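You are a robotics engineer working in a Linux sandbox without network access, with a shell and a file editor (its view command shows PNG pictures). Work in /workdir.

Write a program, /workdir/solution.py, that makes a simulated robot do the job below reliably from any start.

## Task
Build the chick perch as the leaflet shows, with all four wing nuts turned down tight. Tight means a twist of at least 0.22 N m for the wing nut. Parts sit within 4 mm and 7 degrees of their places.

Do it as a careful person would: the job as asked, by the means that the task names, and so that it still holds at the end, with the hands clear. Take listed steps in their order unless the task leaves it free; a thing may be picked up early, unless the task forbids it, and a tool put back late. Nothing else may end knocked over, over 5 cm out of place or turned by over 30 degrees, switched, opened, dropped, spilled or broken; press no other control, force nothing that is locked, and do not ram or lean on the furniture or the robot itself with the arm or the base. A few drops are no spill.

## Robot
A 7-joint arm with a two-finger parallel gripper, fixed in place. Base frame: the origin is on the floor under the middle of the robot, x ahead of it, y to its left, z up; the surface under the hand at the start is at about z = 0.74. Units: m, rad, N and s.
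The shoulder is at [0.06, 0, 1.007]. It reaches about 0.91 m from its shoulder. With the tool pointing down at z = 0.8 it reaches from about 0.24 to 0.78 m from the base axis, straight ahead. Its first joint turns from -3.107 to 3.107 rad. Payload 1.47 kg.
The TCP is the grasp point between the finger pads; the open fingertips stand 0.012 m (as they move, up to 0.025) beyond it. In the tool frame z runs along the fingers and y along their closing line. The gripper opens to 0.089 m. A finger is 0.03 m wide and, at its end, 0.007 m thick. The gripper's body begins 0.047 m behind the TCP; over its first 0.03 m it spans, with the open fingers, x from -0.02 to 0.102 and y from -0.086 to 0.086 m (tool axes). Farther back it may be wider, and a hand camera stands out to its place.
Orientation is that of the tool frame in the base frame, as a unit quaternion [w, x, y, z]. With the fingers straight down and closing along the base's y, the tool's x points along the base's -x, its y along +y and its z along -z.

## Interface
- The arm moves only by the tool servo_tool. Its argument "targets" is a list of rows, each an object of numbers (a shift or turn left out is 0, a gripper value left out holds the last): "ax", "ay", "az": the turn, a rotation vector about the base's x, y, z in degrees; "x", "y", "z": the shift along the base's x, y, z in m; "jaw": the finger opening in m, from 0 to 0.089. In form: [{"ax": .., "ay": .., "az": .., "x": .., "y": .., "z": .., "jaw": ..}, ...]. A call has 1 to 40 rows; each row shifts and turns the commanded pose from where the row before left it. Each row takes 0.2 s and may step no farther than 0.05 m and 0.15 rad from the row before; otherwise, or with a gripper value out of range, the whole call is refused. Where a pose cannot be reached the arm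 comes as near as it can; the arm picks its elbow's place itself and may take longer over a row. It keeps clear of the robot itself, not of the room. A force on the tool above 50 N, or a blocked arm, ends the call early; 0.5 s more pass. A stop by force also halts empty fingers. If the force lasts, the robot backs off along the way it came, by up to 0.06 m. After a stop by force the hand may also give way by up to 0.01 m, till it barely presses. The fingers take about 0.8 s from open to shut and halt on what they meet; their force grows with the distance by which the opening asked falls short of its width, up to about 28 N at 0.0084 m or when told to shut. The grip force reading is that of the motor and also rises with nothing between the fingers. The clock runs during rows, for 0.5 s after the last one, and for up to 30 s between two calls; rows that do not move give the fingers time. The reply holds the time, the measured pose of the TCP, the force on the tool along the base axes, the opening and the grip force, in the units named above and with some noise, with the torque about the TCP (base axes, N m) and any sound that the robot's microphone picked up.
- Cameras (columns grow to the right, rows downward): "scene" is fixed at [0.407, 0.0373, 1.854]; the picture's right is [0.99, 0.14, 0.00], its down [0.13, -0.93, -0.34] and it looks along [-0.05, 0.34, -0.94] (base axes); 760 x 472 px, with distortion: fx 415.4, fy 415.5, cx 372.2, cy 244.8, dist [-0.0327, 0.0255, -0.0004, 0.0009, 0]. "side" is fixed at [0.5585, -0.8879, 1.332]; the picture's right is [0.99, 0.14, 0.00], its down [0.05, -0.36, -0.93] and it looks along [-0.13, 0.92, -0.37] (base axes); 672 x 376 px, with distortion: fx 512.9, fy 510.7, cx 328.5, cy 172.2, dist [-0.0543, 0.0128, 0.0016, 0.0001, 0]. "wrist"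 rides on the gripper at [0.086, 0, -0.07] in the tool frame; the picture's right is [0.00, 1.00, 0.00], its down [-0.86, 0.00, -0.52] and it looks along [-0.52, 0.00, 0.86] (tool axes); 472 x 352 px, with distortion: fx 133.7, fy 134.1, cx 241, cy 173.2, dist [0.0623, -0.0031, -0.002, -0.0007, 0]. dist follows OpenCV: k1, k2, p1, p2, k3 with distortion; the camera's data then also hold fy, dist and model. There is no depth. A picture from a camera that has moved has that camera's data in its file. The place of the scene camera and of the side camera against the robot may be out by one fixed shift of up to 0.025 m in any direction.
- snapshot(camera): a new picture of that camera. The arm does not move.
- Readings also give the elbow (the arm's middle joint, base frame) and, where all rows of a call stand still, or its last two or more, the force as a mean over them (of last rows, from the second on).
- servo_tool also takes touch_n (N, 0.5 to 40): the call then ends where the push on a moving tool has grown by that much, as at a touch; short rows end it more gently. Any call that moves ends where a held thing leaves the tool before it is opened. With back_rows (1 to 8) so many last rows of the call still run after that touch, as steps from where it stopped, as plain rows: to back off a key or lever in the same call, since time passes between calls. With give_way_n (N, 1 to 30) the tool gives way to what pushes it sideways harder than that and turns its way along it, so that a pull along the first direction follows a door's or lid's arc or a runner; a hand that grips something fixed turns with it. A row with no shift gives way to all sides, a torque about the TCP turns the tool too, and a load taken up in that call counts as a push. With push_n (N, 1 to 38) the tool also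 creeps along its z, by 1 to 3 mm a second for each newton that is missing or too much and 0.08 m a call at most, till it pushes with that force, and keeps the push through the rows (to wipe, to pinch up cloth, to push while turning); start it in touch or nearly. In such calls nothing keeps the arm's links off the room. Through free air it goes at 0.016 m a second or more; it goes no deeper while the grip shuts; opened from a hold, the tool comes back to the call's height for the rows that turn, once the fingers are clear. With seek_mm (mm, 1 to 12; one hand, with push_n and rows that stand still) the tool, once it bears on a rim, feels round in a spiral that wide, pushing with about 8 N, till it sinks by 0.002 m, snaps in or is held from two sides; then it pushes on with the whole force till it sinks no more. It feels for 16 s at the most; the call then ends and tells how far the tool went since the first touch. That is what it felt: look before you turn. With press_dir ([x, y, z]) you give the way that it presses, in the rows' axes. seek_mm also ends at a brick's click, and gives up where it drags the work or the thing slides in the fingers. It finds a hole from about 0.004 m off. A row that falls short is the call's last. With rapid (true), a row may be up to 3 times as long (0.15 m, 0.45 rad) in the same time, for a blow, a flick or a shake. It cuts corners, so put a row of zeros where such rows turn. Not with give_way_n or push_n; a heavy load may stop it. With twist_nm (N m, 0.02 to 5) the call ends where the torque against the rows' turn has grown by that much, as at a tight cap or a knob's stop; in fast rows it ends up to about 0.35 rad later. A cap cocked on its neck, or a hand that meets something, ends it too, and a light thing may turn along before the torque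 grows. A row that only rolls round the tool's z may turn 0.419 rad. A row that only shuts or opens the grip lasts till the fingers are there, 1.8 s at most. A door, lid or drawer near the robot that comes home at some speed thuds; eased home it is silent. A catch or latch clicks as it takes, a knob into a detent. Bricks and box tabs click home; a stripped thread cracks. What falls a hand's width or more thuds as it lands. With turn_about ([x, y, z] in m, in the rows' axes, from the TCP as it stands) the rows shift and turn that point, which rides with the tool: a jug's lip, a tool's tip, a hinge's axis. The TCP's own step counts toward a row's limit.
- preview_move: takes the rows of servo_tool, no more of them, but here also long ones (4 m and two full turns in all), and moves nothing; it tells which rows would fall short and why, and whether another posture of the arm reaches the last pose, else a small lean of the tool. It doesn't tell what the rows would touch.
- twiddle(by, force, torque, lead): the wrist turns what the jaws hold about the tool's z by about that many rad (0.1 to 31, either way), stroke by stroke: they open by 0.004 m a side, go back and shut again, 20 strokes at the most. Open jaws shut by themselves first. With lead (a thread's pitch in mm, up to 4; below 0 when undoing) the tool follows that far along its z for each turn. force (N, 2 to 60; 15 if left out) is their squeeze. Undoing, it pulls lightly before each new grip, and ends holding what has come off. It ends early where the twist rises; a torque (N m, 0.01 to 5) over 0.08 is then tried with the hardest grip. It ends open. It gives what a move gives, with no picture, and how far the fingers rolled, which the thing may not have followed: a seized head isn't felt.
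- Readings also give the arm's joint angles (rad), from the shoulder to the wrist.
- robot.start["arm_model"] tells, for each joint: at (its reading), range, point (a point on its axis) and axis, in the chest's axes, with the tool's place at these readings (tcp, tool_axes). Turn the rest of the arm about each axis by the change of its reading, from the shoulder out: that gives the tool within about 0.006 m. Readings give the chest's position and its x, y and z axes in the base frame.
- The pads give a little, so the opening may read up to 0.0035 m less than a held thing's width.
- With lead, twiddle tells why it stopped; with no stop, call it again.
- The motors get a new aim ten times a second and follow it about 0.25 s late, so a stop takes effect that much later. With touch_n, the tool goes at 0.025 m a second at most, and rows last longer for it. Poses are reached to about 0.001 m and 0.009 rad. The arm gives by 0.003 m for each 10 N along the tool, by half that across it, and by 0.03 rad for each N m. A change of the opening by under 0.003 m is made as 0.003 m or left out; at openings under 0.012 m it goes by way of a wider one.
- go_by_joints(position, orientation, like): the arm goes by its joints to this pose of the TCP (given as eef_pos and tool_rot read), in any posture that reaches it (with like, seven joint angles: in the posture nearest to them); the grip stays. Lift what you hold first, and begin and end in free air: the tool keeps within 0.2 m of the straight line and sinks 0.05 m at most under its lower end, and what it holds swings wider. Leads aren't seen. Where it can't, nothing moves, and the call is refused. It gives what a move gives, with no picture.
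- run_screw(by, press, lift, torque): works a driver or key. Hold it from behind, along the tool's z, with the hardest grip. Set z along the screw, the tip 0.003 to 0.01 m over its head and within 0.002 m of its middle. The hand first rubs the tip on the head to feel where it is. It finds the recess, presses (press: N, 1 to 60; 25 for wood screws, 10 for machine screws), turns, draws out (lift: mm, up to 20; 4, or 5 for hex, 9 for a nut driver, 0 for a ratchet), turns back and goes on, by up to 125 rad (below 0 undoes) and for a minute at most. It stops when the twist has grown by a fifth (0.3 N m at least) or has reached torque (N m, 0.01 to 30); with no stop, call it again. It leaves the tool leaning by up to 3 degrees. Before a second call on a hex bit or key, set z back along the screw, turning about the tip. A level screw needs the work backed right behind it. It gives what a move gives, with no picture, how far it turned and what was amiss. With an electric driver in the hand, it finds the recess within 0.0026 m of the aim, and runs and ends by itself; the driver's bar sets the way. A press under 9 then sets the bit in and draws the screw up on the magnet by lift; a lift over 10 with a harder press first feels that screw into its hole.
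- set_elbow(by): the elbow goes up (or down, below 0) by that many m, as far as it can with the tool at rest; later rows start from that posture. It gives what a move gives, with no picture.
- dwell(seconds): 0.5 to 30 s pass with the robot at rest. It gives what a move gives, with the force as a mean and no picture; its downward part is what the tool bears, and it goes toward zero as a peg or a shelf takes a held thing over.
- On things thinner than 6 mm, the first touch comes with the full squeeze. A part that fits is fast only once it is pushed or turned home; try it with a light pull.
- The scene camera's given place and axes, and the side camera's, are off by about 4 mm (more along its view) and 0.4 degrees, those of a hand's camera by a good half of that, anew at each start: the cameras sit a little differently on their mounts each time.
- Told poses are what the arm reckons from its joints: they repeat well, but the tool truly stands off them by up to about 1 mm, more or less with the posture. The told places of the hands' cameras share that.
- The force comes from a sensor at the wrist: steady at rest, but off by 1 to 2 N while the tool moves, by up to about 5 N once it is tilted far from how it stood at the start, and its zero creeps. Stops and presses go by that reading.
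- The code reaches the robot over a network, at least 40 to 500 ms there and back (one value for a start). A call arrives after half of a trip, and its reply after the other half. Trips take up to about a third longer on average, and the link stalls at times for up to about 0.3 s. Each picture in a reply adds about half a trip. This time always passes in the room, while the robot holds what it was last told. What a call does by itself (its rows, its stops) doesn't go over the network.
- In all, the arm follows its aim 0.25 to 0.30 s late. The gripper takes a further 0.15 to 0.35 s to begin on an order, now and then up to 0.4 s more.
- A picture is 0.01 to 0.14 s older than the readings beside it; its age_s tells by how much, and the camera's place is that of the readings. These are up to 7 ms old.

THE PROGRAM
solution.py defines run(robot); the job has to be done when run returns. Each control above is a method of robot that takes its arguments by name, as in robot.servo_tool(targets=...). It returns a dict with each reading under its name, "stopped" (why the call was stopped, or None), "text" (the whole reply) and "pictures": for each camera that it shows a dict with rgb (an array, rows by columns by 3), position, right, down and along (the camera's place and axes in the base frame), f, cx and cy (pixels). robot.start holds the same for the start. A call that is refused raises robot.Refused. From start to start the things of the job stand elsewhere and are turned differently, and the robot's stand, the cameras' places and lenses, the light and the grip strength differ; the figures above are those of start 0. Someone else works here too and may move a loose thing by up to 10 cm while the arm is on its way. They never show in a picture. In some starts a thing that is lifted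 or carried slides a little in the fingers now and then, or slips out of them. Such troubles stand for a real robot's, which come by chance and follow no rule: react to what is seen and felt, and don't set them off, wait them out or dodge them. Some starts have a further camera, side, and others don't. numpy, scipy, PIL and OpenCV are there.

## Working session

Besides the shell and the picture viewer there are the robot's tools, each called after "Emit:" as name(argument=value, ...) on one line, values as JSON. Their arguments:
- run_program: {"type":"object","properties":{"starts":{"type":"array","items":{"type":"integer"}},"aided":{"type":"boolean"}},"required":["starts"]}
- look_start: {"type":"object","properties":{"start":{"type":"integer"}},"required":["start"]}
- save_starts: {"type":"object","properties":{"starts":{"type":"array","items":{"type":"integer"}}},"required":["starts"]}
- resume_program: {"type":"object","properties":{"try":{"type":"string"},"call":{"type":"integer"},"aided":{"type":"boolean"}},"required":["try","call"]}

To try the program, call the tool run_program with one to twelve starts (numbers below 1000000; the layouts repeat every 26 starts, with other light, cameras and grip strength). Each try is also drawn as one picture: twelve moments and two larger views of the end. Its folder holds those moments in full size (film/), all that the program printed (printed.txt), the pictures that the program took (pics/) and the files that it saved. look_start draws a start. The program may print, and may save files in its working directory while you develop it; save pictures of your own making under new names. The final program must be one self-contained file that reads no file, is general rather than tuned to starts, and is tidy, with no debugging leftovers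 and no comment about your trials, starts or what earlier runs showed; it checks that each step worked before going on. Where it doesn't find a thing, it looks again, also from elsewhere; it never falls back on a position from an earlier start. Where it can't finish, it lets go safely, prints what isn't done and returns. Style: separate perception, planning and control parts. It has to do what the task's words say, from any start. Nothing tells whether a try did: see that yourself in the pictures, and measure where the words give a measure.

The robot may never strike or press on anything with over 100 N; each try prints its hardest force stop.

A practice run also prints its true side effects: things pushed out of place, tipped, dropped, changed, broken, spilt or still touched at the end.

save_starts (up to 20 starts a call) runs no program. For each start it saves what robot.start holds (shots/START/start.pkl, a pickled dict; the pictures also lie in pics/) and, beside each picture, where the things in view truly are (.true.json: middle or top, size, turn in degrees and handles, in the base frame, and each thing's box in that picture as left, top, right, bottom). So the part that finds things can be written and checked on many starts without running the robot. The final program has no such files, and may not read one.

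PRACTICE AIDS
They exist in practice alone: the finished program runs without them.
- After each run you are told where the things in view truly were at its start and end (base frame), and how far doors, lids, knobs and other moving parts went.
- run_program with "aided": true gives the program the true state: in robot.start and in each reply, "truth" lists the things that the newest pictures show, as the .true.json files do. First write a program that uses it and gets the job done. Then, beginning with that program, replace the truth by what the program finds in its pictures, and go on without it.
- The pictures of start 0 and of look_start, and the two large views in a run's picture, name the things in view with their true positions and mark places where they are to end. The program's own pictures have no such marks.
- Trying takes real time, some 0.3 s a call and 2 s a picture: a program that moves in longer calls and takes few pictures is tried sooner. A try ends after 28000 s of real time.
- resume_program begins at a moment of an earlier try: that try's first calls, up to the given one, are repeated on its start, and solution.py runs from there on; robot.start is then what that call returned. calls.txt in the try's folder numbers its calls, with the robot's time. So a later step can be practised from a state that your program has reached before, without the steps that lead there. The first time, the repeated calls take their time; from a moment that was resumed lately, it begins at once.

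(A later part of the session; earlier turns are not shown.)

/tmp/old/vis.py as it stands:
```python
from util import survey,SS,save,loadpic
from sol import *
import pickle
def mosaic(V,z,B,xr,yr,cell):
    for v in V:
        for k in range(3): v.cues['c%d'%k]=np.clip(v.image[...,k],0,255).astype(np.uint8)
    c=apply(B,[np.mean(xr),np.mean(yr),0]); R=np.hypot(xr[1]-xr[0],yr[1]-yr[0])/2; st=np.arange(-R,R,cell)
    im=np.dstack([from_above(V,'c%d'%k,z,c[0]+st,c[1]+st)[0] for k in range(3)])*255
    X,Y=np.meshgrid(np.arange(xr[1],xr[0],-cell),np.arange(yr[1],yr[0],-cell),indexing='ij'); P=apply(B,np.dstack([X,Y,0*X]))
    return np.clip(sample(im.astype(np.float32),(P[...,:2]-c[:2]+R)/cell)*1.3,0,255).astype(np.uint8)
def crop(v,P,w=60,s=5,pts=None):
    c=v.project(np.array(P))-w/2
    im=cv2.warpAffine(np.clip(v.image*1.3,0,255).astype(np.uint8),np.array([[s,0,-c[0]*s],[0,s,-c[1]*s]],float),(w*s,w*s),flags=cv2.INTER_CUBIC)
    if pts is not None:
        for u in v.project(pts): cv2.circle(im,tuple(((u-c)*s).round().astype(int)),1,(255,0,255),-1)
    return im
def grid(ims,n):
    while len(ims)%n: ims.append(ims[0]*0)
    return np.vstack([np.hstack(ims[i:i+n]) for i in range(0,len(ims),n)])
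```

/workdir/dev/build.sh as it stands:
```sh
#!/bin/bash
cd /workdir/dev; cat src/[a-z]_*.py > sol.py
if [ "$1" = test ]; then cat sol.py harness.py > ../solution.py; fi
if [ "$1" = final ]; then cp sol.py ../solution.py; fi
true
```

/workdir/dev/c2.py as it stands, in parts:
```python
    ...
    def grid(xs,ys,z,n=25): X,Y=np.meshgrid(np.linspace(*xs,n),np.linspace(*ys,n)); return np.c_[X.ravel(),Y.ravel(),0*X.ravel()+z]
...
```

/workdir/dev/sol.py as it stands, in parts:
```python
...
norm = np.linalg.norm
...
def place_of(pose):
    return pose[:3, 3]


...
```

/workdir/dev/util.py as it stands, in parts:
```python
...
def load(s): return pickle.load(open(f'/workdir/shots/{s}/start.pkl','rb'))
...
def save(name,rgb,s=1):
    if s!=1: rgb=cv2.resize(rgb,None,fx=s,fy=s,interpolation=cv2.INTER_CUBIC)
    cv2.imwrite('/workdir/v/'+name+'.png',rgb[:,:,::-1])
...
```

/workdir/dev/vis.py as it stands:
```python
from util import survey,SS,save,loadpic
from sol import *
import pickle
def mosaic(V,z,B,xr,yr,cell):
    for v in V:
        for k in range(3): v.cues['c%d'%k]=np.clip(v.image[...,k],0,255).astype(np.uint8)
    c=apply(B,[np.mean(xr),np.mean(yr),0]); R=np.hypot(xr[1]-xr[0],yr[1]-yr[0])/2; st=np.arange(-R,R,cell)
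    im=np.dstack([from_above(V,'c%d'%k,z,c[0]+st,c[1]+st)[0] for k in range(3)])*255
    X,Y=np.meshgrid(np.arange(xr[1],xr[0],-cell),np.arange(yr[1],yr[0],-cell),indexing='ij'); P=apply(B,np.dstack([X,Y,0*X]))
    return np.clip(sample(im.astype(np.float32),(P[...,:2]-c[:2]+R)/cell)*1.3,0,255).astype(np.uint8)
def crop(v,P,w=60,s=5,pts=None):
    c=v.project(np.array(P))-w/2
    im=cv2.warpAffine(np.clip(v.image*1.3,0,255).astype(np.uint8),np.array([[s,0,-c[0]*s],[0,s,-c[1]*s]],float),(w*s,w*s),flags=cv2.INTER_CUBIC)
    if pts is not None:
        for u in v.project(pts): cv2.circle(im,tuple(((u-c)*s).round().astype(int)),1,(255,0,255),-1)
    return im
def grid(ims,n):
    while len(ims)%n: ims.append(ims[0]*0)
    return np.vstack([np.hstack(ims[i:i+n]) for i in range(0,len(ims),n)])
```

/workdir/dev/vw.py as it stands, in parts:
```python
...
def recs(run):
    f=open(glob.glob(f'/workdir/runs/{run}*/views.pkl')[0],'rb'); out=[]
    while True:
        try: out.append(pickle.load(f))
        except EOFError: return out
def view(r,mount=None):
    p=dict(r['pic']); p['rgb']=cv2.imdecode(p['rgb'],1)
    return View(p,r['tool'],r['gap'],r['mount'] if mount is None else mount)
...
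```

Emit:
resume_program(try="040_start1036", call=515, aided=true)

```text
start 1036: the program ran to its end; ended at 1322 s after 57 calls; force stops 0; side effects: none; picture: runs/042_start1036/film.png
truly, at the start (base frame, m): pale rail middle [0.074, 0.601, 0.749], turned 47.0 degrees; stained rail middle [0.022, 0.679, 0.749], turned 47.0 degrees; stained rail middle [-0.046, 0.763, 0.749], turned -130.0 degrees; round spacer middle [0.146, 0.348, 0.762], turned 85.0 degrees; round spacer middle [0.495, 0.227, 0.762], turned -167.0 degrees; round spacer middle [0.629, 0.426, 0.762], turned -166.0 degrees; round spacer middle [0.431, 0.191, 0.762], turned 50.0 degrees; round spacer middle [0.202, 0.296, 0.762], turned 54.0 degrees; round spacer middle [0.473, 0.326, 0.762], turned 76.0 degrees; wooden peg middle [0.423, 0.072, 0.767], turned -111.0 degrees; wooden peg middle [0.488, 0.47, 0.767], turned 70.0 degrees; treat cup middle [0.576, 0.293, 0.784], turned -45.0 degrees; small mirror middle [0.629, 0.24, 0.806], turned 45.0 degrees; wing nut middle [0.548, 0.154, 0.75], turned 97.0 degrees; wing nut middle [0.316, 0.187, 0.75], turned 165.0 degrees; wing nut middle [0.704, 0.241, 0.75], turned 76.0 degrees
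truly, at the end (base frame, m): pale rail middle [0.199, 0.409, 0.779], turned 135.0 degrees; stained rail middle [0.259, 0.47, 0.832], turned 135.0 degrees; stained rail middle [0.319, 0.529, 0.877], turned 135.0 degrees; round spacer middle [0.409, 0.441, 0.8], turned 66.0 degrees; round spacer middle [0.232, 0.617, 0.8], turned -115.0 degrees; round spacer middle [0.409, 0.441, 0.845], turned -150.0 degrees; round spacer middle [0.349, 0.381, 0.8], turned 93.0 degrees; round spacer middle [0.172, 0.558, 0.8], turned 68.0 degrees; round spacer middle [0.232, 0.617, 0.845], turned 106.0 degrees; wooden peg middle [0.111, 0.498, 0.779], turned -33.0 degrees; wooden peg middle [0.288, 0.321, 0.779], turned 88.0 degrees; treat cup middle [0.259, 0.469, 0.846], turned 45.0 degrees; small mirror middle [0.319, 0.529, 0.913], turned -45.0 degrees; wing nut middle [0.171, 0.558, 0.852], turned -160.0 degrees; wing nut middle [0.348, 0.381, 0.852], turned -10.0 degrees; wing nut middle [0.408, 0.441, 0.897], turned 171.0 degrees
The chick perch is built.
cpu 2 s, views 10, calls 57
```

```bash
cd /workdir/dev; grep -E "touch_n|> work|SEAT" /workdir/runs/042_start1036/log.txt | grep -vE "servo [0-9]+ \[.*\]   ->" | cut -c1-150; ./build.sh test
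```

```text
      #7 servo 8 [ -0.   0. -21.   0.]  {'touch_n': 4} -> [576.9 292.8 813.7] F [0.2, -0.3, 0.2] T [0.02, 0.05, -0.01] g 0.0607 q [ 51  37 -26  20  17
      #9 servo 5 [ 0.  -0.  24.9  0. ]  {'touch_n': 8} -> [576.5 292.7 839. ] F [0.3, -0.4, 0.0] T [0.03, 0.06, -0.02] g 0.0439 q [ 52  34 -27  18  18
      #13 servo 4 [  0.   0. -13.   0.]  {'touch_n': 3} -> [260.6 468.8 899. ] F [0.3, -0.4, 0.1] T [0.04, 0.05, -0.01] g 0.0439 q [ 86  12 -20   5 -2
  > work_in     t=1232
      #16 servo 26 [  0.    0.  -25.6   0. ]  {'touch_n': 2.5} -> [261.1 469.2 892.8] F [0.4, -0.2, 0.6] T [0.03, 0.06, -0.01] g 0.0439 q [ 86  13 -20
      #17 servo 38 [  0.    0.  -18.6   0. ]  {'touch_n': 4.5} -> [261.1 469.3 892.8] F [0.3, -0.4, 0.9] T [0.02, 0.06, -0.01] g 0.0439 q [ 86  13 -20
      #19 servo 22 [  0.    0.  -21.6   0. ]  {'touch_n': 2.5} -> [260.8 469.4 892.7] F [0.6, -0.1, 0.5] T [0.0, 0.1, -0.01] g 0.0439 q [ 86  13 -20  
      #21 servo 22 [  0.    0.  -21.7   0. ]  {'touch_n': 2.5} -> [258.8 469.5 888.4] F [-1.4, 1.7, -0.3] T [0.11, 0.15, -0.01] g 0.0439 q [ 85  13 -2
      #22 servo 29 [  0.    0.  -14.2   0. ]  {'touch_n': 4.5} -> [259.4 469.9 875.9] F [-1.8, 1.3, 2.7] T [0.04, 0.18, 0.0] g 0.0439 q [ 85  14 -19  
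      #24 servo 6 [ 0.1 -0.  27.1  0. ]  {'touch_n': 5} -> [259.9 468.8 901.6] F [0.3, -0.4, 0.3] T [0.04, 0.06, -0.02] g 0.0548 q [ 85  12 -19   5 -2
    SEAT cup score 0.65 at [260.1 470.2 846.7] lean 0 off [-0.4  1.5 -0.2] 1 err[1.1 1.2 0.7] yaw0.0 tilt0
      #35 servo 11 [  0.    0.  -32.8   0. ]  {'touch_n': 4} -> [630.7 239.1 849. ] F [0.4, -0.3, 0.3] T [0.02, 0.06, 0.0] g 0.0283 q [ 38  37 -19  14
      #37 servo 6 [-0.   0.  25.3  0. ]  {'touch_n': 8} -> [630.2 238.7 874.5] F [0.4, -0.2, -0.3] T [0.02, 0.08, -0.01] g 0.012 q [ 38  35 -20  13 -3
      #42 servo 4 [  0.   0. -13.   0.]  {'touch_n': 3} -> [321.8 527.9 979.7] F [0.4, -0.3, -0.2] T [0.03, 0.07, 0.0] g 0.012 q [ 76  24 -16   7 105]
  > work_in     t=1289
      #45 servo 26 [  0.    0.  -25.8   0. ]  {'touch_n': 2.5} -> [321.3 528.5 972.6] F [0.6, -0.4, 0.7] T [0.08, 0.03, -0.01] g 0.012 q [ 76  24 -16 
      #46 servo 36 [  0.    0.  -17.5   0. ]  {'touch_n': 4.5} -> [321.4 528.6 972.6] F [0.4, -0.2, 1.0] T [0.04, 0.05, 0.0] g 0.012 q [ 76  24 -16   
      #48 servo 21 [  0.    0.  -20.6   0. ]  {'touch_n': 2.5} -> [321.5 528.2 972.7] F [0.5, -0.3, 0.9] T [0.03, 0.09, -0.01] g 0.012 q [ 76  24 -16 
      #52 servo 21 [  0.    0.  -20.6   0. ]  {'touch_n': 2.5} -> [319.5 528.5 968.4] F [-0.9, 0.7, -0.8] T [0.1, 0.12, 0.0] g 0.012 q [ 76  24 -15   
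      #53 servo 27 [  0.    0.  -13.3   0. ]  {'touch_n': 4.5} -> [319.8 528.7 956. ] F [-1.5, 1.7, 1.6] T [0.12, 0.21, -0.01] g 0.012 q [ 76  24 -15 
      #55 servo 8 [-0.1 -0.  38.4  0. ]  {'touch_n': 5} -> [320.3 528.5 993.5] F [0.5, -0.4, 0.2] T [0.04, 0.09, -0.01] g 0.0228 q [ 76  23 -15   6 10
    SEAT mirror score 0.93 at [319.8 529.1 913.3] lean 0 off [-1.2  0.5 -0.3] 1 err[0.8 0.1 0.3] yaw-0.3 tilt0
```

Emit:
run_program(starts=[234,235,236,237,238,239,240,241], aided=true)

```text
start 234: the program ran to its end; ended at 1389 s after 603 calls; force stops 0; side effects: none; picture: runs/043_start234/film.png
truly, at the start (base frame, m): pale rail middle [0.161, 0.561, 0.749], turned 41.0 degrees; stained rail middle [0.104, 0.603, 0.749], turned 42.0 degrees; stained rail middle [0.052, 0.699, 0.749], turned 42.0 degrees; round spacer middle [0.64, 0.353, 0.762], turned -178.0 degrees; round spacer middle [0.514, -0.016, 0.762], turned -54.0 degrees; round spacer middle [0.703, 0.064, 0.762], turned -164.0 degrees; round spacer middle [0.253, 0.224, 0.762], turned 76.0 degrees; round spacer middle [0.586, 0.162, 0.762], turned 90.0 degrees; round spacer middle [0.475, 0.137, 0.762], turned 125.0 degrees; wooden peg middle [0.519, 0.324, 0.765], turned 5.0 degrees; wooden peg middle [0.608, 0.061, 0.767], turned -56.0 degrees; treat cup middle [0.647, 0.223, 0.784], turned -45.0 degrees; small mirror middle [0.7, 0.17, 0.806], turned 45.0 degrees; wing nut middle [0.415, 0.187, 0.75], turned -114.0 degrees; wing nut middle [0.661, 0.126, 0.75], turned -28.0 degrees; wing nut middle [0.39, 0.123, 0.75], turned -88.0 degrees
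truly, at the end (base frame, m): pale rail middle [0.269, 0.341, 0.779], turned 135.0 degrees; stained rail middle [0.329, 0.402, 0.832], turned 135.0 degrees; stained rail middle [0.388, 0.461, 0.877], turned -45.0 degrees; round spacer middle [0.478, 0.374, 0.8], turned -160.0 degrees; round spacer middle [0.3, 0.549, 0.8], turned 4.0 degrees; round spacer middle [0.478, 0.374, 0.845], turned -119.0 degrees; round spacer middle [0.24, 0.49, 0.8], turned 106.0 degrees; round spacer middle [0.3, 0.55, 0.845], turned 119.0 degrees; round spacer middle [0.418, 0.314, 0.8], turned 124.0 degrees; wooden peg middle [0.186, 0.445, 0.793], turned 140.0 degrees; wooden peg middle [0.358, 0.253, 0.779], turned -12.0 degrees; treat cup middle [0.328, 0.402, 0.846], turned 45.0 degrees; small mirror middle [0.389, 0.461, 0.913], turned -45.0 degrees; wing nut middle [0.24, 0.489, 0.852], turned -174.0 degrees; wing nut middle [0.477, 0.374, 0.897], turned 164.0 degrees; wing nut middle [0.418, 0.313, 0.852], turned -17.0 degrees
The chick perch is built.
cpu 62 s, views 134, calls 603

start 235: the program ran to its end; ended at 1448 s after 593 calls; force stops 0; side effects: none; picture: runs/043_start235/film.png
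truly, at the start (base frame, m): pale rail middle [0.523, 0.379, 0.749], turned -5.0 degrees; stained rail middle [0.466, 0.452, 0.749], turned -2.0 degrees; stained rail middle [0.466, 0.592, 0.749], turned -168.0 degrees; round spacer middle [0.37, -0.092, 0.762], turned 99.0 degrees; round spacer middle [0.69, -0.259, 0.762], turned -168.0 degrees; round spacer middle [0.335, -0.308, 0.762], turned 122.0 degrees; round spacer middle [0.457, -0.224, 0.762], turned -41.0 degrees; round spacer middle [0.666, -0.335, 0.762], turned -70.0 degrees; round spacer middle [0.67, -0.179, 0.762], turned -126.0 degrees; wooden peg middle [0.533, -0.123, 0.77], turned -156.0 degrees; wooden peg middle [0.374, -0.219, 0.767], turned 104.0 degrees; treat cup middle [0.565, -0.2, 0.784], turned -90.0 degrees; small mirror middle [0.565, -0.275, 0.806], turned 0.0 degrees; wing nut middle [0.465, -0.099, 0.75], turned 95.0 degrees; wing nut middle [0.631, -0.265, 0.75], turned 91.0 degrees; wing nut middle [0.29, 0.043, 0.75], turned -53.0 degrees
truly, at the end (base frame, m): pale rail middle [0.38, 0.15, 0.779], turned 90.0 degrees; stained rail middle [0.465, 0.151, 0.832], turned 90.0 degrees; stained rail middle [0.55, 0.15, 0.877], turned 90.0 degrees; round spacer middle [0.466, 0.025, 0.8], turned 143.0 degrees; round spacer middle [0.55, 0.026, 0.845], turned -153.0 degrees; round spacer middle [0.465, 0.275, 0.8], turned -163.0 degrees; round spacer middle [0.55, 0.276, 0.845], turned -11.0 degrees; round spacer middle [0.55, 0.025, 0.8], turned -48.0 degrees; round spacer middle [0.549, 0.275, 0.8], turned -72.0 degrees; wooden peg middle [0.38, 0.275, 0.779], turned -106.0 degrees; wooden peg middle [0.38, 0.025, 0.779], turned 136.0 degrees; treat cup middle [0.465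, 0.151, 0.846], turned 0.0 degrees; small mirror middle [0.55, 0.15, 0.913], turned -90.0 degrees; wing nut middle [0.464, 0.275, 0.852], turned -25.0 degrees; wing nut middle [0.55, 0.025, 0.897], turned -54.0 degrees; wing nut middle [0.465, 0.025, 0.852], turned 130.0 degrees
#335 wing nut is no longer where it was
The chick perch is built.
cpu 73 s, views 145, calls 593

start 236: the program ran to its end; ended at 1292 s after 520 calls; force stops 0; side effects: none; picture: runs/043_start236/film.png
truly, at the start (base frame, m): pale rail middle [0.154, 0.6, 0.749], turned 46.0 degrees; stained rail middle [0.092, 0.653, 0.749], turned 37.0 degrees; stained rail middle [0.005, 0.741, 0.749], turned -133.0 degrees; round spacer middle [0.504, 0.098, 0.762], turned -56.0 degrees; round spacer middle [0.697, 0.083, 0.762], turned 48.0 degrees; round spacer middle [0.36, 0.191, 0.762], turned 48.0 degrees; round spacer middle [0.434, 0.114, 0.762], turned -122.0 degrees; round spacer middle [0.277, 0.201, 0.762], turned -34.0 degrees; round spacer middle [0.515, -0.003, 0.762], turned 143.0 degrees; wooden peg middle [0.707, 0.139, 0.767], turned -46.0 degrees; wooden peg middle [0.585, 0.348, 0.767], turned -29.0 degrees; treat cup middle [0.612, 0.258, 0.784], turned -45.0 degrees; small mirror middle [0.665, 0.205, 0.806], turned 45.0 degrees; wing nut middle [0.596, 0.056, 0.75], turned -107.0 degrees; wing nut middle [0.563, 0.191, 0.75], turned -32.0 degrees; wing nut middle [0.515, 0.267, 0.75], turned 78.0 degrees
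truly, at the end (base frame, m): pale rail middle [0.232, 0.375, 0.779], turned 135.0 degrees; stained rail middle [0.293, 0.436, 0.832], turned 135.0 degrees; stained rail middle [0.353, 0.495, 0.877], turned 135.0 degrees; round spacer middle [0.442, 0.406, 0.845], turned -28.0 degrees; round spacer middle [0.265, 0.584, 0.845], turned 122.0 degrees; round spacer middle [0.205, 0.524, 0.8], turned 92.0 degrees; round spacer middle [0.265, 0.584, 0.8], turned -56.0 degrees; round spacer middle [0.382, 0.347, 0.8], turned -3.0 degrees; round spacer middle [0.442, 0.406, 0.8], turned -178.0 degrees; wooden peg middle [0.321, 0.286, 0.779], turned -18.0 degrees; wooden peg middle [0.144, 0.463, 0.779], turned 0.0 degrees; treat cup middle [0.293, 0.435, 0.846], turned 45.0 degrees; small mirror middle [0.353, 0.495, 0.913], turned -45.0 degrees; wing nut middle [0.442, 0.406, 0.897], turned -10.0 degrees; wing nut middle [0.265, 0.583, 0.897], turned -175.0 degrees; wing nut middle [0.205, 0.523, 0.852], turned -161.0 degrees
The chick perch is built.
cpu 54 s, views 128, calls 520

start 237: the program ran to its end; ended at 1417 s after 558 calls; force stops 0; side effects: none; picture: runs/043_start237/film.png
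truly, at the start (base frame, m): pale rail middle [0.076, 0.606, 0.749], turned 39.0 degrees; stained rail middle [0.034, 0.705, 0.749], turned 45.0 degrees; stained rail middle [-0.068, 0.759, 0.749], turned 47.0 degrees; round spacer middle [0.425, 0.121, 0.762], turned -102.0 degrees; round spacer middle [0.316, 0.225, 0.762], turned -70.0 degrees; round spacer middle [0.753, 0.302, 0.762], turned 103.0 degrees; round spacer middle [0.443, 0.546, 0.762], turned -75.0 degrees; round spacer middle [0.541, 0.116, 0.762], turned 31.0 degrees; round spacer middle [0.649, 0.155, 0.762], turned -71.0 degrees; wooden peg middle [0.332, 0.634, 0.767], turned 6.0 degrees; wooden peg middle [0.562, 0.19, 0.767], turned 160.0 degrees; treat cup middle [0.576, 0.293, 0.784], turned -45.0 degrees; small mirror middle [0.629, 0.24, 0.806], turned 45.0 degrees; wing nut middle [0.481, 0.598, 0.75], turned -170.0 degrees; wing nut middle [0.585, 0.393, 0.75], turned -179.0 degrees; wing nut middle [0.678, 0.264, 0.75], turned -138.0 degrees
truly, at the end (base frame, m): pale rail middle [0.198, 0.41, 0.779], turned 135.0 degrees; stained rail middle [0.258, 0.47, 0.832], turned -45.0 degrees; stained rail middle [0.318, 0.53, 0.877], turned 135.0 degrees; round spacer middle [0.23, 0.619, 0.8], turned -40.0 degrees; round spacer middle [0.17, 0.559, 0.8], turned -39.0 degrees; round spacer middle [0.23, 0.619, 0.845], turned 148.0 degrees; round spacer middle [0.346, 0.382, 0.8], turned -60.0 degrees; round spacer middle [0.407, 0.443, 0.8], turned 56.0 degrees; round spacer middle [0.407, 0.443, 0.845], turned -28.0 degrees; wooden peg middle [0.109, 0.499, 0.779], turned -133.0 degrees; wooden peg middle [0.287, 0.322, 0.779], turned -151.0 degrees; treat cup middle [0.258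, 0.471, 0.846], turned 45.0 degrees; small mirror middle [0.318, 0.53, 0.913], turned -45.0 degrees; wing nut middle [0.17, 0.558, 0.852], turned 22.0 degrees; wing nut middle [0.347, 0.382, 0.852], turned -4.0 degrees; wing nut middle [0.407, 0.442, 0.897], turned -6.0 degrees
The chick perch is built.
cpu 56 s, views 132, calls 558

start 238: the program ran to its end; ended at 1320 s after 587 calls; force stops 0; side effects: none; picture: runs/043_start238/film.png
truly, at the start (base frame, m): pale rail middle [0.497, 0.333, 0.749], turned -5.0 degrees; stained rail middle [0.489, 0.433, 0.749], turned -6.0 degrees; stained rail middle [0.512, 0.57, 0.749], turned -159.0 degrees; round spacer middle [0.344, -0.082, 0.762], turned 173.0 degrees; round spacer middle [0.557, -0.149, 0.762], turned -94.0 degrees; round spacer middle [0.405, -0.215, 0.762], turned 51.0 degrees; round spacer middle [0.337, 0.126, 0.762], turned 108.0 degrees; round spacer middle [0.819, -0.253, 0.762], turned -88.0 degrees; round spacer middle [0.435, -0.105, 0.762], turned 177.0 degrees; wooden peg middle [0.466, -0.291, 0.767], turned -1.0 degrees; wooden peg middle [0.679, 0.079, 0.767], turned -67.0 degrees; treat cup middle [0.615, -0.25, 0.784], turned -90.0 degrees; small mirror middle [0.615, -0.325, 0.806], turned 0.0 degrees; wing nut middle [0.491, -0.178, 0.75], turned -61.0 degrees; wing nut middle [0.401, -0.321, 0.75], turned 142.0 degrees; wing nut middle [0.683, -0.285, 0.75], turned 25.0 degrees
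truly, at the end (base frame, m): pale rail middle [0.429, 0.099, 0.779], turned 90.0 degrees; stained rail middle [0.514, 0.099, 0.832], turned 90.0 degrees; stained rail middle [0.598, 0.099, 0.877], turned 90.0 degrees; round spacer middle [0.599, -0.026, 0.8], turned -166.0 degrees; round spacer middle [0.599, 0.223, 0.8], turned -42.0 degrees; round spacer middle [0.514, -0.027, 0.8], turned 50.0 degrees; round spacer middle [0.515, 0.224, 0.8], turned 107.0 degrees; round spacer middle [0.6, 0.223, 0.845], turned -44.0 degrees; round spacer middle [0.599, -0.026, 0.845], turned -124.0 degrees; wooden peg middle [0.428, -0.025, 0.779], turned 24.0 degrees; wooden peg middle [0.43, 0.225, 0.779], turned -33.0 degrees; treat cup middle [0.514, 0.099, 0.846], turned 0.0 degrees; small mirror middle [0.599, 0.098, 0.913], turned -90.0 degrees; wing nut middle [0.515, 0.224, 0.852], turned 152.0 degrees; wing nut middle [0.513, -0.026, 0.852], turned -59.0 degrees; wing nut middle [0.598, -0.026, 0.897], turned 122.0 degrees
#400 wing nut is no longer where it was
#434 fingers did not close well on wing nut
The chick perch is built.
cpu 66 s, views 145, calls 587

start 239: the program ran to its end; ended at 1380 s after 616 calls; force stops 0; side effects: none; picture: runs/043_start239/film.png
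truly, at the start (base frame, m): pale rail middle [0.435, 0.384, 0.749], turned -6.0 degrees; stained rail middle [0.46, 0.453, 0.749], turned 0.0 degrees; stained rail middle [0.46, 0.553, 0.749], turned 10.0 degrees; round spacer middle [0.415, -0.07, 0.762], turned 95.0 degrees; round spacer middle [0.409, -0.233, 0.762], turned -117.0 degrees; round spacer middle [0.655, -0.29, 0.762], turned -17.0 degrees; round spacer middle [0.665, -0.002, 0.762], turned 154.0 degrees; round spacer middle [0.294, -0.251, 0.762], turned 98.0 degrees; round spacer middle [0.429, -0.305, 0.762], turned -125.0 degrees; wooden peg middle [0.672, -0.159, 0.767], turned 111.0 degrees; wooden peg middle [0.519, -0.108, 0.767], turned -167.0 degrees; treat cup middle [0.565, -0.2, 0.784], turned -90.0 degrees; small mirror middle [0.565, -0.275, 0.806], turned 0.0 degrees; wing nut middle [0.587, -0.352, 0.75], turned -15.0 degrees; wing nut middle [0.277, 0.1, 0.75], turned 23.0 degrees; wing nut middle [0.328, -0.062, 0.75], turned -10.0 degrees
truly, at the end (base frame, m): pale rail middle [0.378, 0.151, 0.779], turned 90.0 degrees; stained rail middle [0.548, 0.15, 0.877], turned 90.0 degrees; stained rail middle [0.463, 0.15, 0.832], turned 89.0 degrees; round spacer middle [0.464, 0.276, 0.8], turned 133.0 degrees; round spacer middle [0.462, 0.026, 0.8], turned -57.0 degrees; round spacer middle [0.548, 0.025, 0.845], turned 13.0 degrees; round spacer middle [0.548, 0.025, 0.8], turned 156.0 degrees; round spacer middle [0.549, 0.276, 0.8], turned 167.0 degrees; round spacer middle [0.549, 0.276, 0.845], turned -48.0 degrees; wooden peg middle [0.378, 0.026, 0.779], turned 124.0 degrees; wooden peg middle [0.379, 0.276, 0.779], turned -132.0 degrees; treat cup middle [0.463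, 0.151, 0.846], turned 0.0 degrees; small mirror middle [0.547, 0.15, 0.913], turned 90.0 degrees; wing nut middle [0.547, 0.025, 0.897], turned 124.0 degrees; wing nut middle [0.462, 0.025, 0.852], turned 124.0 degrees; wing nut middle [0.464, 0.275, 0.852], turned -21.0 degrees
#388 wing nut slipped out of fingers
The chick perch is built.
cpu 74 s, views 147, calls 616

start 240: the program ran to its end; ended at 1352 s after 569 calls; force stops 0; side effects: none; picture: runs/043_start240/film.png
truly, at the start (base frame, m): pale rail middle [0.483, 0.321, 0.749], turned -1.0 degrees; stained rail middle [0.514, 0.416, 0.749], turned -11.0 degrees; stained rail middle [0.519, 0.553, 0.749], turned -162.0 degrees; round spacer middle [0.422, -0.404, 0.762], turned 169.0 degrees; round spacer middle [0.291, 0.105, 0.762], turned 85.0 degrees; round spacer middle [0.32, -0.287, 0.762], turned 117.0 degrees; round spacer middle [0.343, -0.356, 0.762], turned 168.0 degrees; round spacer middle [0.714, 0.077, 0.762], turned -170.0 degrees; round spacer middle [0.353, -0.133, 0.762], turned -33.0 degrees; wooden peg middle [0.62, -0.086, 0.767], turned -138.0 degrees; wooden peg middle [0.546, -0.423, 0.767], turned -111.0 degrees; treat cup middle [0.565, -0.25, 0.784], turned -90.0 degrees; small mirror middle [0.565, -0.325, 0.806], turned 0.0 degrees; wing nut middle [0.367, -0.198, 0.75], turned -112.0 degrees; wing nut middle [0.436, -0.267, 0.75], turned 25.0 degrees; wing nut middle [0.291, -0.039, 0.75], turned 131.0 degrees
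truly, at the end (base frame, m): pale rail middle [0.381, 0.1, 0.779], turned 90.0 degrees; stained rail middle [0.466, 0.101, 0.832], turned 90.0 degrees; stained rail middle [0.551, 0.1, 0.877], turned 90.0 degrees; round spacer middle [0.551, 0.225, 0.8], turned -113.0 degrees; round spacer middle [0.466, 0.224, 0.8], turned 84.0 degrees; round spacer middle [0.551, -0.025, 0.8], turned 167.0 degrees; round spacer middle [0.552, -0.025, 0.845], turned -147.0 degrees; round spacer middle [0.551, 0.224, 0.845], turned 141.0 degrees; round spacer middle [0.467, -0.026, 0.8], turned -34.0 degrees; wooden peg middle [0.381, 0.225, 0.779], turned -88.0 degrees; wooden peg middle [0.381, -0.026, 0.779], turned -64.0 degrees; treat cup middle [0.466, 0.1, 0.846], turned 1.0 degrees; small mirror middle [0.551, 0.101, 0.913], turned -90.0 degrees; wing nut middle [0.55, 0.225, 0.897], turned 148.0 degrees; wing nut middle [0.551, -0.025, 0.897], turned 114.0 degrees; wing nut middle [0.465, 0.225, 0.852], turned -129.0 degrees
#386 wing nut is no longer where it was
The chick perch is built.
cpu 66 s, views 138, calls 569

start 241: the program ran to its end; ended at 1553 s after 691 calls; force stops 0; side effects: none; picture: runs/043_start241/film.png
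truly, at the start (base frame, m): pale rail middle [0.419, 0.439, 0.749], turned -1.0 degrees; stained rail middle [0.446, 0.51, 0.749], turned -3.0 degrees; stained rail middle [0.491, 0.583, 0.749], turned -179.0 degrees; round spacer middle [0.417, -0.012, 0.762], turned -172.0 degrees; round spacer middle [0.335, -0.163, 0.762], turned 15.0 degrees; round spacer middle [0.36, -0.093, 0.762], turned 147.0 degrees; round spacer middle [0.521, -0.01, 0.762], turned -30.0 degrees; round spacer middle [0.692, 0.146, 0.762], turned -14.0 degrees; round spacer middle [0.302, 0.089, 0.762], turned -107.0 degrees; wooden peg middle [0.788, -0.128, 0.767], turned -32.0 degrees; wooden peg middle [0.371, -0.301, 0.767], turned -175.0 degrees; treat cup middle [0.565, -0.15, 0.784], turned -90.0 degrees; small mirror middle [0.565, -0.225, 0.806], turned 0.0 degrees; wing nut middle [0.498, -0.176, 0.75], turned -77.0 degrees; wing nut middle [0.634, -0.145, 0.75], turned 14.0 degrees; wing nut middle [0.648, 0.087, 0.75], turned 163.0 degrees
truly, at the end (base frame, m): pale rail middle [0.378, 0.194, 0.779], turned 91.0 degrees; stained rail middle [0.463, 0.197, 0.832], turned 91.0 degrees; stained rail middle [0.548, 0.198, 0.877], turned 91.0 degrees; round spacer middle [0.46, 0.321, 0.8], turned -82.0 degrees; round spacer middle [0.551, 0.073, 0.8], turned 61.0 degrees; round spacer middle [0.546, 0.324, 0.8], turned -164.0 degrees; round spacer middle [0.545, 0.323, 0.845], turned 59.0 degrees; round spacer middle [0.551, 0.073, 0.845], turned 107.0 degrees; round spacer middle [0.466, 0.071, 0.8], turned -91.0 degrees; wooden peg middle [0.376, 0.32, 0.779], turned 32.0 degrees; wooden peg middle [0.381, 0.069, 0.779], turned -118.0 degrees; treat cup middle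 [0.463, 0.197, 0.846], turned 2.0 degrees; small mirror middle [0.548, 0.198, 0.913], turned -89.0 degrees; wing nut middle [0.545, 0.323, 0.897], turned 156.0 degrees; wing nut middle [0.551, 0.073, 0.897], turned 127.0 degrees; wing nut middle [0.466, 0.071, 0.852], turned -49.0 degrees
#280 hand met something on its way to spacer
#319 spacer is stuck
#354 stained rail slipped out of fingers
#454 wing nut is no longer where it was
#494 wing nut has shifted in fingers
The chick perch is built.
cpu 84 s, views 163, calls 691
```

```bash
cd /workdir/dev; awk '/> set_peg/{f=1} /> set_spacer/{f=0} f' /workdir/runs/043_start234/log.txt | cut -c1-200 | grep -vE "^      #[0-9]+ servo [0-9]+ \[[^]]*\]   ->" | head -120
```

```text
  > set_peg  t=219
  > fetch peg   t=219
    grasp cost 0.0 open 34 lean 0
    grasp cost 1.4 open 35 lean 0
  > locate peg t=219
      #103 servo 1 [0. 0. 0. 0.] [0.089]  -> [246.9 360.6 825.8] F [0.02, -0.12, 0.24] T [0.03, 0.01, 0.01] g 0.0888 q [ 48   2  15   0 -72]  
    view 40 #105
    fit peg 1 score 0.52 moved [ 0.8 -0.1 -0. ] [0. 0. 0.] err[-1.2  0.3  0.5] yaw0.0 tilt0
    spot peg [0.45]
    grasp cost 0.0 open 34 lean 0
  > take peg   t=229
      #106 servo 1 [0. 0. 0. 0.] [0.034]  -> [535.7  53.2 834.6] F [-0.01, -0.06, 0.29] T [0.05, 0.02, 0.02] g 0.0341 q [ 20   8 -13   3  -3]  
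    view 41 #108
    fit peg 2 score 0.44 moved [0.  0.1 0. ] [0. 0. 0.] err[-1.1  0.3  0.5] yaw0.0 tilt0
    fit peg 1 score 0.45 moved [-0.2  0.1  0.1] [-0. -0.  0.] err[-1.4  0.4  0.6] yaw0.0 tilt0
      #109 servo 9 [  0.    0.1 -26.4   0. ]  {'touch_n': 4} -> [606.6  61.4 801.2] F [0.3, -0.2, 0.2] T [0.03, 0.04, 0.02] g 0.0341 q [ 19  28 -14  10   0]  
      #110 servo 1 [0. 0. 0. 0.] [0.0]  -> [606.8  61.4 801.6] F [0.04, -0.19, 0.42] T [0.05, 0.0, 0.02] g 0.0187 q [ 19  28 -14  10   0]  
      #111 servo 5 [-0.  0. 25.  0.]  {'touch_n': 8} -> [606.7  61.4 826.9] F [-0.1, -0.3, 0.1] T [0.04, -0.01, 0.01] g 0.0187 q [ 19  26 -14   9   0]  
  > present pale rail   t=240
    view 42 #113
    fit peg 1 score 0.49 moved [0.  0.  0.4] [0.8 0.2 0. ] err[-0.9 -0.8  0.6] yaw0.0 tilt0
    fit base 1 score 0.84 moved [ 0.5 -0.4  0.1] [0.  0.  0.1] 
    fit pale rail 1 score 0.64 moved [0.7 0.4 0. ] [-0.  -0.  -0.1] err[-0.2  0.1  1.4] yaw0.1 tilt0
      #115 servo 4 [  0.   0. -13.   0.]  {'touch_n': 3} -> [356.8 251.6 858.2] F [0.1, -0.1, 0.6] T [0.02, 0.01, 0.01] g 0.0187 q [38 -5  2  1 -6]  
    view 43 #116
    fit peg 1 score 0.71 moved [-0.  -0.  -1.2] [-2.2  0.1  0. ] err[-0.9  0.1 -0.6] yaw0.0 tilt1
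    fit base 2 score 0.84 moved [ 0.   0.2 -0. ] [ 0.  -0.   0.1] 
    fit pale rail 2 score 0.76 moved [ 0.5  0.1 -0.1] [-0.   0.  -0.2] err[-0.6  0.4  1.3] yaw0.0 tilt0
  > work_in   t=248
      #118 servo 25 [  0.   0. -20.   0.]  {'touch_n': 2.5} -> [355.6 252.3 838.1] F [0.0, -0.5, 0.5] T [0.09, 0.0, 0.01] g 0.0187 q [38 -3  3 -2 -3]  
  > work_in    t=255
      #120 servo 9 [  0.   0. -17.   0.]  {'touch_n': 5} -> [355.9 251.6 820.1] F [0.0, -0.1, 0.2] T [0.05, 0.06, 0.01] g 0.0187 q [38  0  3 -2 -3]  
  > let_go t=258
      #121 servo 1 [0. 0. 0. 0.] [0.029700000000000004]  -> [356.1 251.3 821.5] F [-0.07, 0.01, 0.05] T [0.04, 0.02, 0.01] g 0.0293 q [38 -1  3 -2 -3]  
      #122 servo 6 [-0.5  0.5 28.7  0. ]  {'touch_n': 5} -> [355.2 251.4 850.3] F [0.3, -0.1, 0.3] T [0.03, 0.06, 0.0] g 0.0293 q [38 -5  3 -2 -3]  
      #123 servo 2 [ 0.8 -0.8  2.5  0.2] [0.0]  -> [355.8 250.7 852.1] F [0.2, -0.2, 0.4] T [0.04, 0.05, 0.01] g 0.0 q [37 -5  3  0 -5]  
      #124 servo 14 [  0.   0. -26.   0.]  {'touch_n': 14} -> [356.8 251.3 831.4] F [-0.5, -0.9, 1.4] T [0.09, 0.02, 0.01] g 0.0 q [37 -2  3  0 -5] stopped in row 14: the force on the tool changed by 
      #125 servo 3 [ 0.  0. 20.  0.] [0.04]  -> [355.8 250.7 851.1] F [-0.1, -0.3, 0.5] T [0.05, -0.01, 0.01] g 0.0401 q [37 -5  3  0 -5]  
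  > confirm peg    t=270
    view 44 #126
    SEAT peg score 0.52 at [356.1 251.8 780.1] lean 0 off [ 0.4 -0.2 -0.2] 1 err[-0.9  0.8  1.1] yaw0.0 tilt0
  > set_peg  t=270
  > fetch peg   t=270
    grasp cost 1.4 open 35 lean 0
  > locate peg t=270
      #127 servo 1 [0. 0. 0. 0.] [0.089]  -> [355.8 250.7 851.1] F [0.17, -0.31, 0.3] T [0.08, 0.06, 0.01] g 0.0888 q [37 -5  3  0 -5]  
    view 45 #129
    fit peg 1 score 0.61 moved [-0.4 -0.5  0. ] [ 0. -0. -0.] err[-7.3  7.1  2.4] yaw0.0 tilt32
    spot peg [0.61]
    grasp cost 1.4 open 35 lean 15
  > take peg   t=277
      #130 servo 1 [0. 0. 0. 0.] [0.035]  -> [501.2 261.3 834.7] F [0.16, -0.24, 0.47] T [0.05, 0.05, 0.03] g 0.0348 q [ 28  15   0  14 -64]  
    view 46 #132
    fit peg 2 score 0.40 moved [ 0.7  0.4 -0.1] [ 0. -0.  0.] err[-6.6  7.6  2.3] yaw0.0 tilt32
    fit peg 1 score 0.39 moved [ 0.1  0.  -0.1] [-0.  0.  0.] err[-6.5  7.6  2.2] yaw0.0 tilt32
      #134 servo 9 [  0.    0.  -25.4   0. ]  {'touch_n': 4} -> [516.2 327.4 805.5] F [0.1, -0.2, 0.5] T [0.02, 0.01, 0.01] g 0.0348 q [ 43  32 -15  28  58]  
      #135 servo 1 [0. 0. 0. 0.] [0.0]  -> [516.2 327.4 805.8] F [0.0, -0.45, 0.5] T [0.01, 0.01, 0.01] g 0.018 q [ 43  32 -15  28  58]  
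      #136 servo 6 [ 0.  0. 25.  0.]  {'touch_n': 8} -> [516.5 327.2 831. ] F [0.0, -0.2, 0.2] T [0.04, 0.03, 0.0] g 0.018 q [ 44  30 -15  27  59]  
  > present pale rail   t=294
    view 47 #138
    fit peg 1 score 0.32 moved [-0.1  0.  -2.3] [1.3 0.8 0. ] err[-2.4 -9.4  0.1] yaw0.0 tilt31
    fit base 1 score 0.90 moved [ 0.3 -0.1 -0.3] [0.  0.  0.1] 
    fit pale rail 1 score 0.85 moved [-0.5  0.3 -0. ] [ 0.   0.  -0.1] err[-0.  -0.2  1. ] yaw0.0 tilt0
      #140 servo 4 [  0.   0. -13.   0.]  {'touch_n': 3} -> [181.3 434.  864.4] F [0.2, -0.4, 0.3] T [0.07, 0.03, -0.01] g 0.018 q [68 16  7 -1  0]  
    view 48 #141
    fit peg 1 score 0.41 moved [-0.  -0.   0.5] [-2.   0.8 -0. ] err[-3.3 -9.2  0.3] yaw0.0 tilt30
    fit base 2 score 0.75 moved [ 0.1 -0.1  0.1] [ 0.  0. -0.] 
    fit pale rail 2 score 0.83 moved [-0.1 -0.1  0. ] [ 0. -0.  0.] err[ 0.1 -0.3  1.1] yaw0.1 tilt0
  > work_in   t=306
      #143 servo 27 [  0.    0.  -21.5   0. ]  {'touch_n': 2.5} -> [181.  434.4 854.6] F [0.3, -0.5, 0.5] T [0.1, 0.03, -0.01] g 0.018 q [68 17  7 -3  2] stopped in row 17: the force on the tool chang
      #144 servo 28 [  0.    0.  -10.8   0. ]  {'touch_n': 4.5} -> [181.3 434.2 843.9] F [1.1, 0.1, 1.2] T [0.12, 0.02, -0.02] g 0.018 q [68 18  7 -3  2]  
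  > work_in    t=317
      #146 servo 9 [  0.    0.  -17.1   0. ]  {'touch_n': 5} -> [181.3 432.8 834.9] F [0.2, -0.6, 0.1] T [0.09, 0.03, -0.01] g 0.018 q [68 19  7 -3  2] stopped in row 7: the force on the tool changed 
      #147 servo 9 [ 0.   0.  -8.1  0. ]  {'touch_n': 7} -> [181.5 433.7 828.8] F [0.2, -1.5, 3.3] T [0.09, 0.04, -0.01] g 0.018 q [68 19  7 -3  2]  
  > let_go t=323
      #148 servo 1 [0. 0. 0. 0.] [0.028999999999999998]  -> [181.3 433.8 827.6] F [0.38, -0.76, 1.19] T [0.05, 0.05, -0.01] g 0.0288 q [68 19  7 -3  2]  
      #149 servo 6 [-0.3  0.1 29.3  0. ]  {'touch_n': 5} -> [181.4 433.1 857.1] F [0.0, -0.4, 0.5] T [0.09, 0.01, -0.01] g 0.0288 q [68 17  7 -3  2]  
      #150 servo 4 [-1.1 -5.7 -5.5 -0.1] [0.0]  -> [180.9 427.4 852. ] F [0.2, -0.3, 0.3] T [0.05, 0.03, 0.0] g 0.0 q [66  5  8 -1  0]  
      #151 servo 13 [  0.   0. -26.   0.]  {'touch_n': 14} -> [179.9 428.6 835.3] F [-0.1, -0.8, 1.9] T [0.07, 0.04, 0.01] g 0.0 q [66  7  8 -2  1] stopped in row 13: the force on the tool changed by 
      #152 servo 5 [ 0.   0.  -8.7  0. ]  {'touch_n': 24} -> [180.  428.8 834.8] F [-2.6, -5.7, 16.4] T [-0.13, 0.13, 0.02] g 0.0 q [66  7  8 -2  0]  
      #153 servo 3 [ 0.  0. 20.  0.] [0.04]  -> [179.8 427.9 846.2] F [0.3, -0.4, 0.4] T [0.07, 0.05, 0.01] g 0.0401 q [66  6  8 -1  0]  
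  > confirm peg    t=336
    view 49 #154
    SEAT peg score 0.59 at [178.3 427.9 780.3] lean 0 off [-1.4 -0.1  0.2] 1 err[ -7.7 -18.1 -12.7] yaw0.0 tilt68
```

View /workdir/runs/043_start234/film.png

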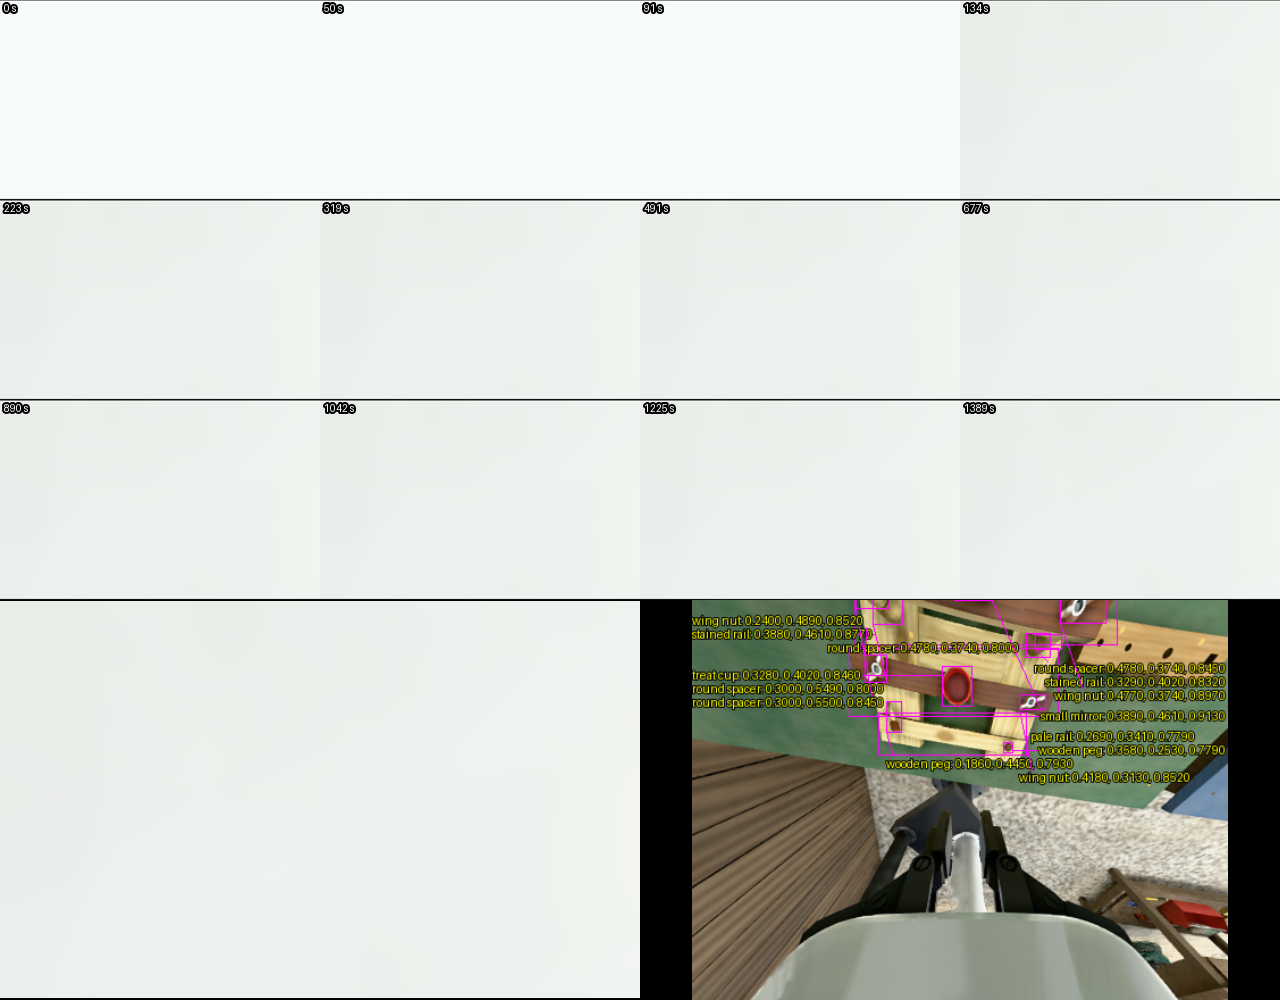

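```bash
cd /workdir/dev; cat > d34.py <<'EOF'
from vw import *
R=recs('043_start234'); ims=[]
for i in (45,46,47,48,49,41,42,43,44,50):
    r=R[i]; v=view(r); ts=[t for t in r['truth'] if t['name']=='wooden peg']
    t=min(ts,key=lambda t:norm(np.array(t['centre'])-place_of(r['tool']))); print(i,t)
    ims.append(crop(v,t['centre'],100,3))
save('a',grid(ims,5))
EOF
OMP_NUM_THREADS=1 python3 d34.py; cat > d35.py <<'EOF'
import glob,json,pickle,collections
n=0
for d in sorted(glob.glob('/workdir/shots/*')):
    seen={}
    for f in glob.glob(d+'/pics/*.true.json')+glob.glob(d+'/*.true.json'):
        J=json.load(open(f)); J=J if isinstance(J,list) else J.get('things',J)
        for t in J:
            if isinstance(t,dict) and t.get('tilt',0)>2 or isinstance(t,dict) and t.get('name')=='wooden peg' and abs(t['centre'][2]-0.767)>0.0015: seen[tuple(t['centre'])]=(t['name'],t['tilt'],t['centre'])
    n+=1
    if seen: print(d.split('/')[-1],int(d.split('/')[-1])%26,list(seen.values()))
print(n)
EOF
python3 d35.py; grep -h -o "wooden peg middle \[[^]]*\]" /workdir/runs/*/printed.txt 2>/dev/null | head -2; ls /workdir/runs/043_start234 /workdir/shots/1000
```

```text
45 {'name': 'wooden peg', 'centre': [0.519, 0.324, 0.765], 'size': [0.019, 0.019, 0.055], 'yaw': 5.0, 'tilt': 32, 'foot_top_z': [0.734, 0.795]}
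46 {'name': 'wooden peg', 'centre': [0.519, 0.324, 0.765], 'size': [0.019, 0.019, 0.055], 'yaw': 5.0, 'tilt': 32, 'foot_top_z': [0.734, 0.795]}
47 {'name': 'wooden peg', 'centre': [0.169, 0.391, 0.85], 'size': [0.019, 0.019, 0.055], 'yaw': 124.0, 'tilt': 31, 'foot_top_z': [0.82, 0.881]}
48 {'name': 'wooden peg', 'centre': [0.182, 0.438, 0.824], 'size': [0.019, 0.019, 0.055], 'yaw': 123.0, 'tilt': 30, 'foot_top_z': [0.793, 0.854]}
49 {'name': 'wooden peg', 'centre': [0.186, 0.446, 0.793], 'size': [0.019, 0.019, 0.055], 'yaw': 142.0, 'tilt': 68, 'foot_top_z': [0.771, 0.816]}
41 {'name': 'wooden peg', 'centre': [0.608, 0.061, 0.767], 'size': [0.019, 0.019, 0.055], 'yaw': -56.0, 'tilt': 0, 'foot_top_z': [0.74, 0.795]}
42 {'name': 'wooden peg', 'centre': [0.322, 0.217, 0.852], 'size': [0.019, 0.019, 0.055], 'yaw': -11.0, 'tilt': 0, 'foot_top_z': [0.825, 0.88]}
43 {'name': 'wooden peg', 'centre': [0.357, 0.252, 0.824], 'size': [0.019, 0.019, 0.055], 'yaw': -11.0, 'tilt': 1, 'foot_top_z': [0.796, 0.852]}
44 {'name': 'wooden peg', 'centre': [0.357, 0.251, 0.779], 'size': [0.019, 0.019, 0.055], 'yaw': -12.0, 'tilt': 0, 'foot_top_z': [0.752, 0.807]}
50 {'name': 'wooden peg', 'centre': [0.357, 0.251, 0.779], 'size': [0.019, 0.019, 0.055], 'yaw': -12.0, 'tilt': 0, 'foot_top_z': [0.752, 0.807]}
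0 0 [('wooden peg', 32, [0.519, 0.324, 0.765])]
1 1 [('wooden peg', 5, [0.533, -0.123, 0.77])]
1001 13 [('wooden peg', 3, [0.647, -0.188, 0.77])]
1004 16 [('wooden peg', 3, [0.558, -0.355, 0.77])]
1014 0 [('wooden peg', 32, [0.519, 0.324, 0.765])]
1015 1 [('wooden peg', 5, [0.533, -0.123, 0.77])]
1027 13 [('wooden peg', 3, [0.647, -0.188, 0.77])]
1030 16 [('wooden peg', 3, [0.558, -0.355, 0.77])]
1040 0 [('wooden peg', 32, [0.519, 0.324, 0.765])]
1041 1 [('wooden peg', 5, [0.533, -0.123, 0.77])]
1053 13 [('wooden peg', 3, [0.647, -0.188, 0.77])]
1056 16 [('wooden peg', 3, [0.558, -0.355, 0.77])]
1066 0 [('wooden peg', 32, [0.519, 0.324, 0.765])]
1067 1 [('wooden peg', 5, [0.533, -0.123, 0.77])]
13 13 [('wooden peg', 3, [0.647, -0.188, 0.77])]
16 16 [('wooden peg', 3, [0.558, -0.355, 0.77])]
106
/workdir/runs/043_start234:
calls.txt
film
film.png
log.txt
pics
printed.txt
solution.py
views.pkl

/workdir/shots/1000:
pics
start.pkl
```

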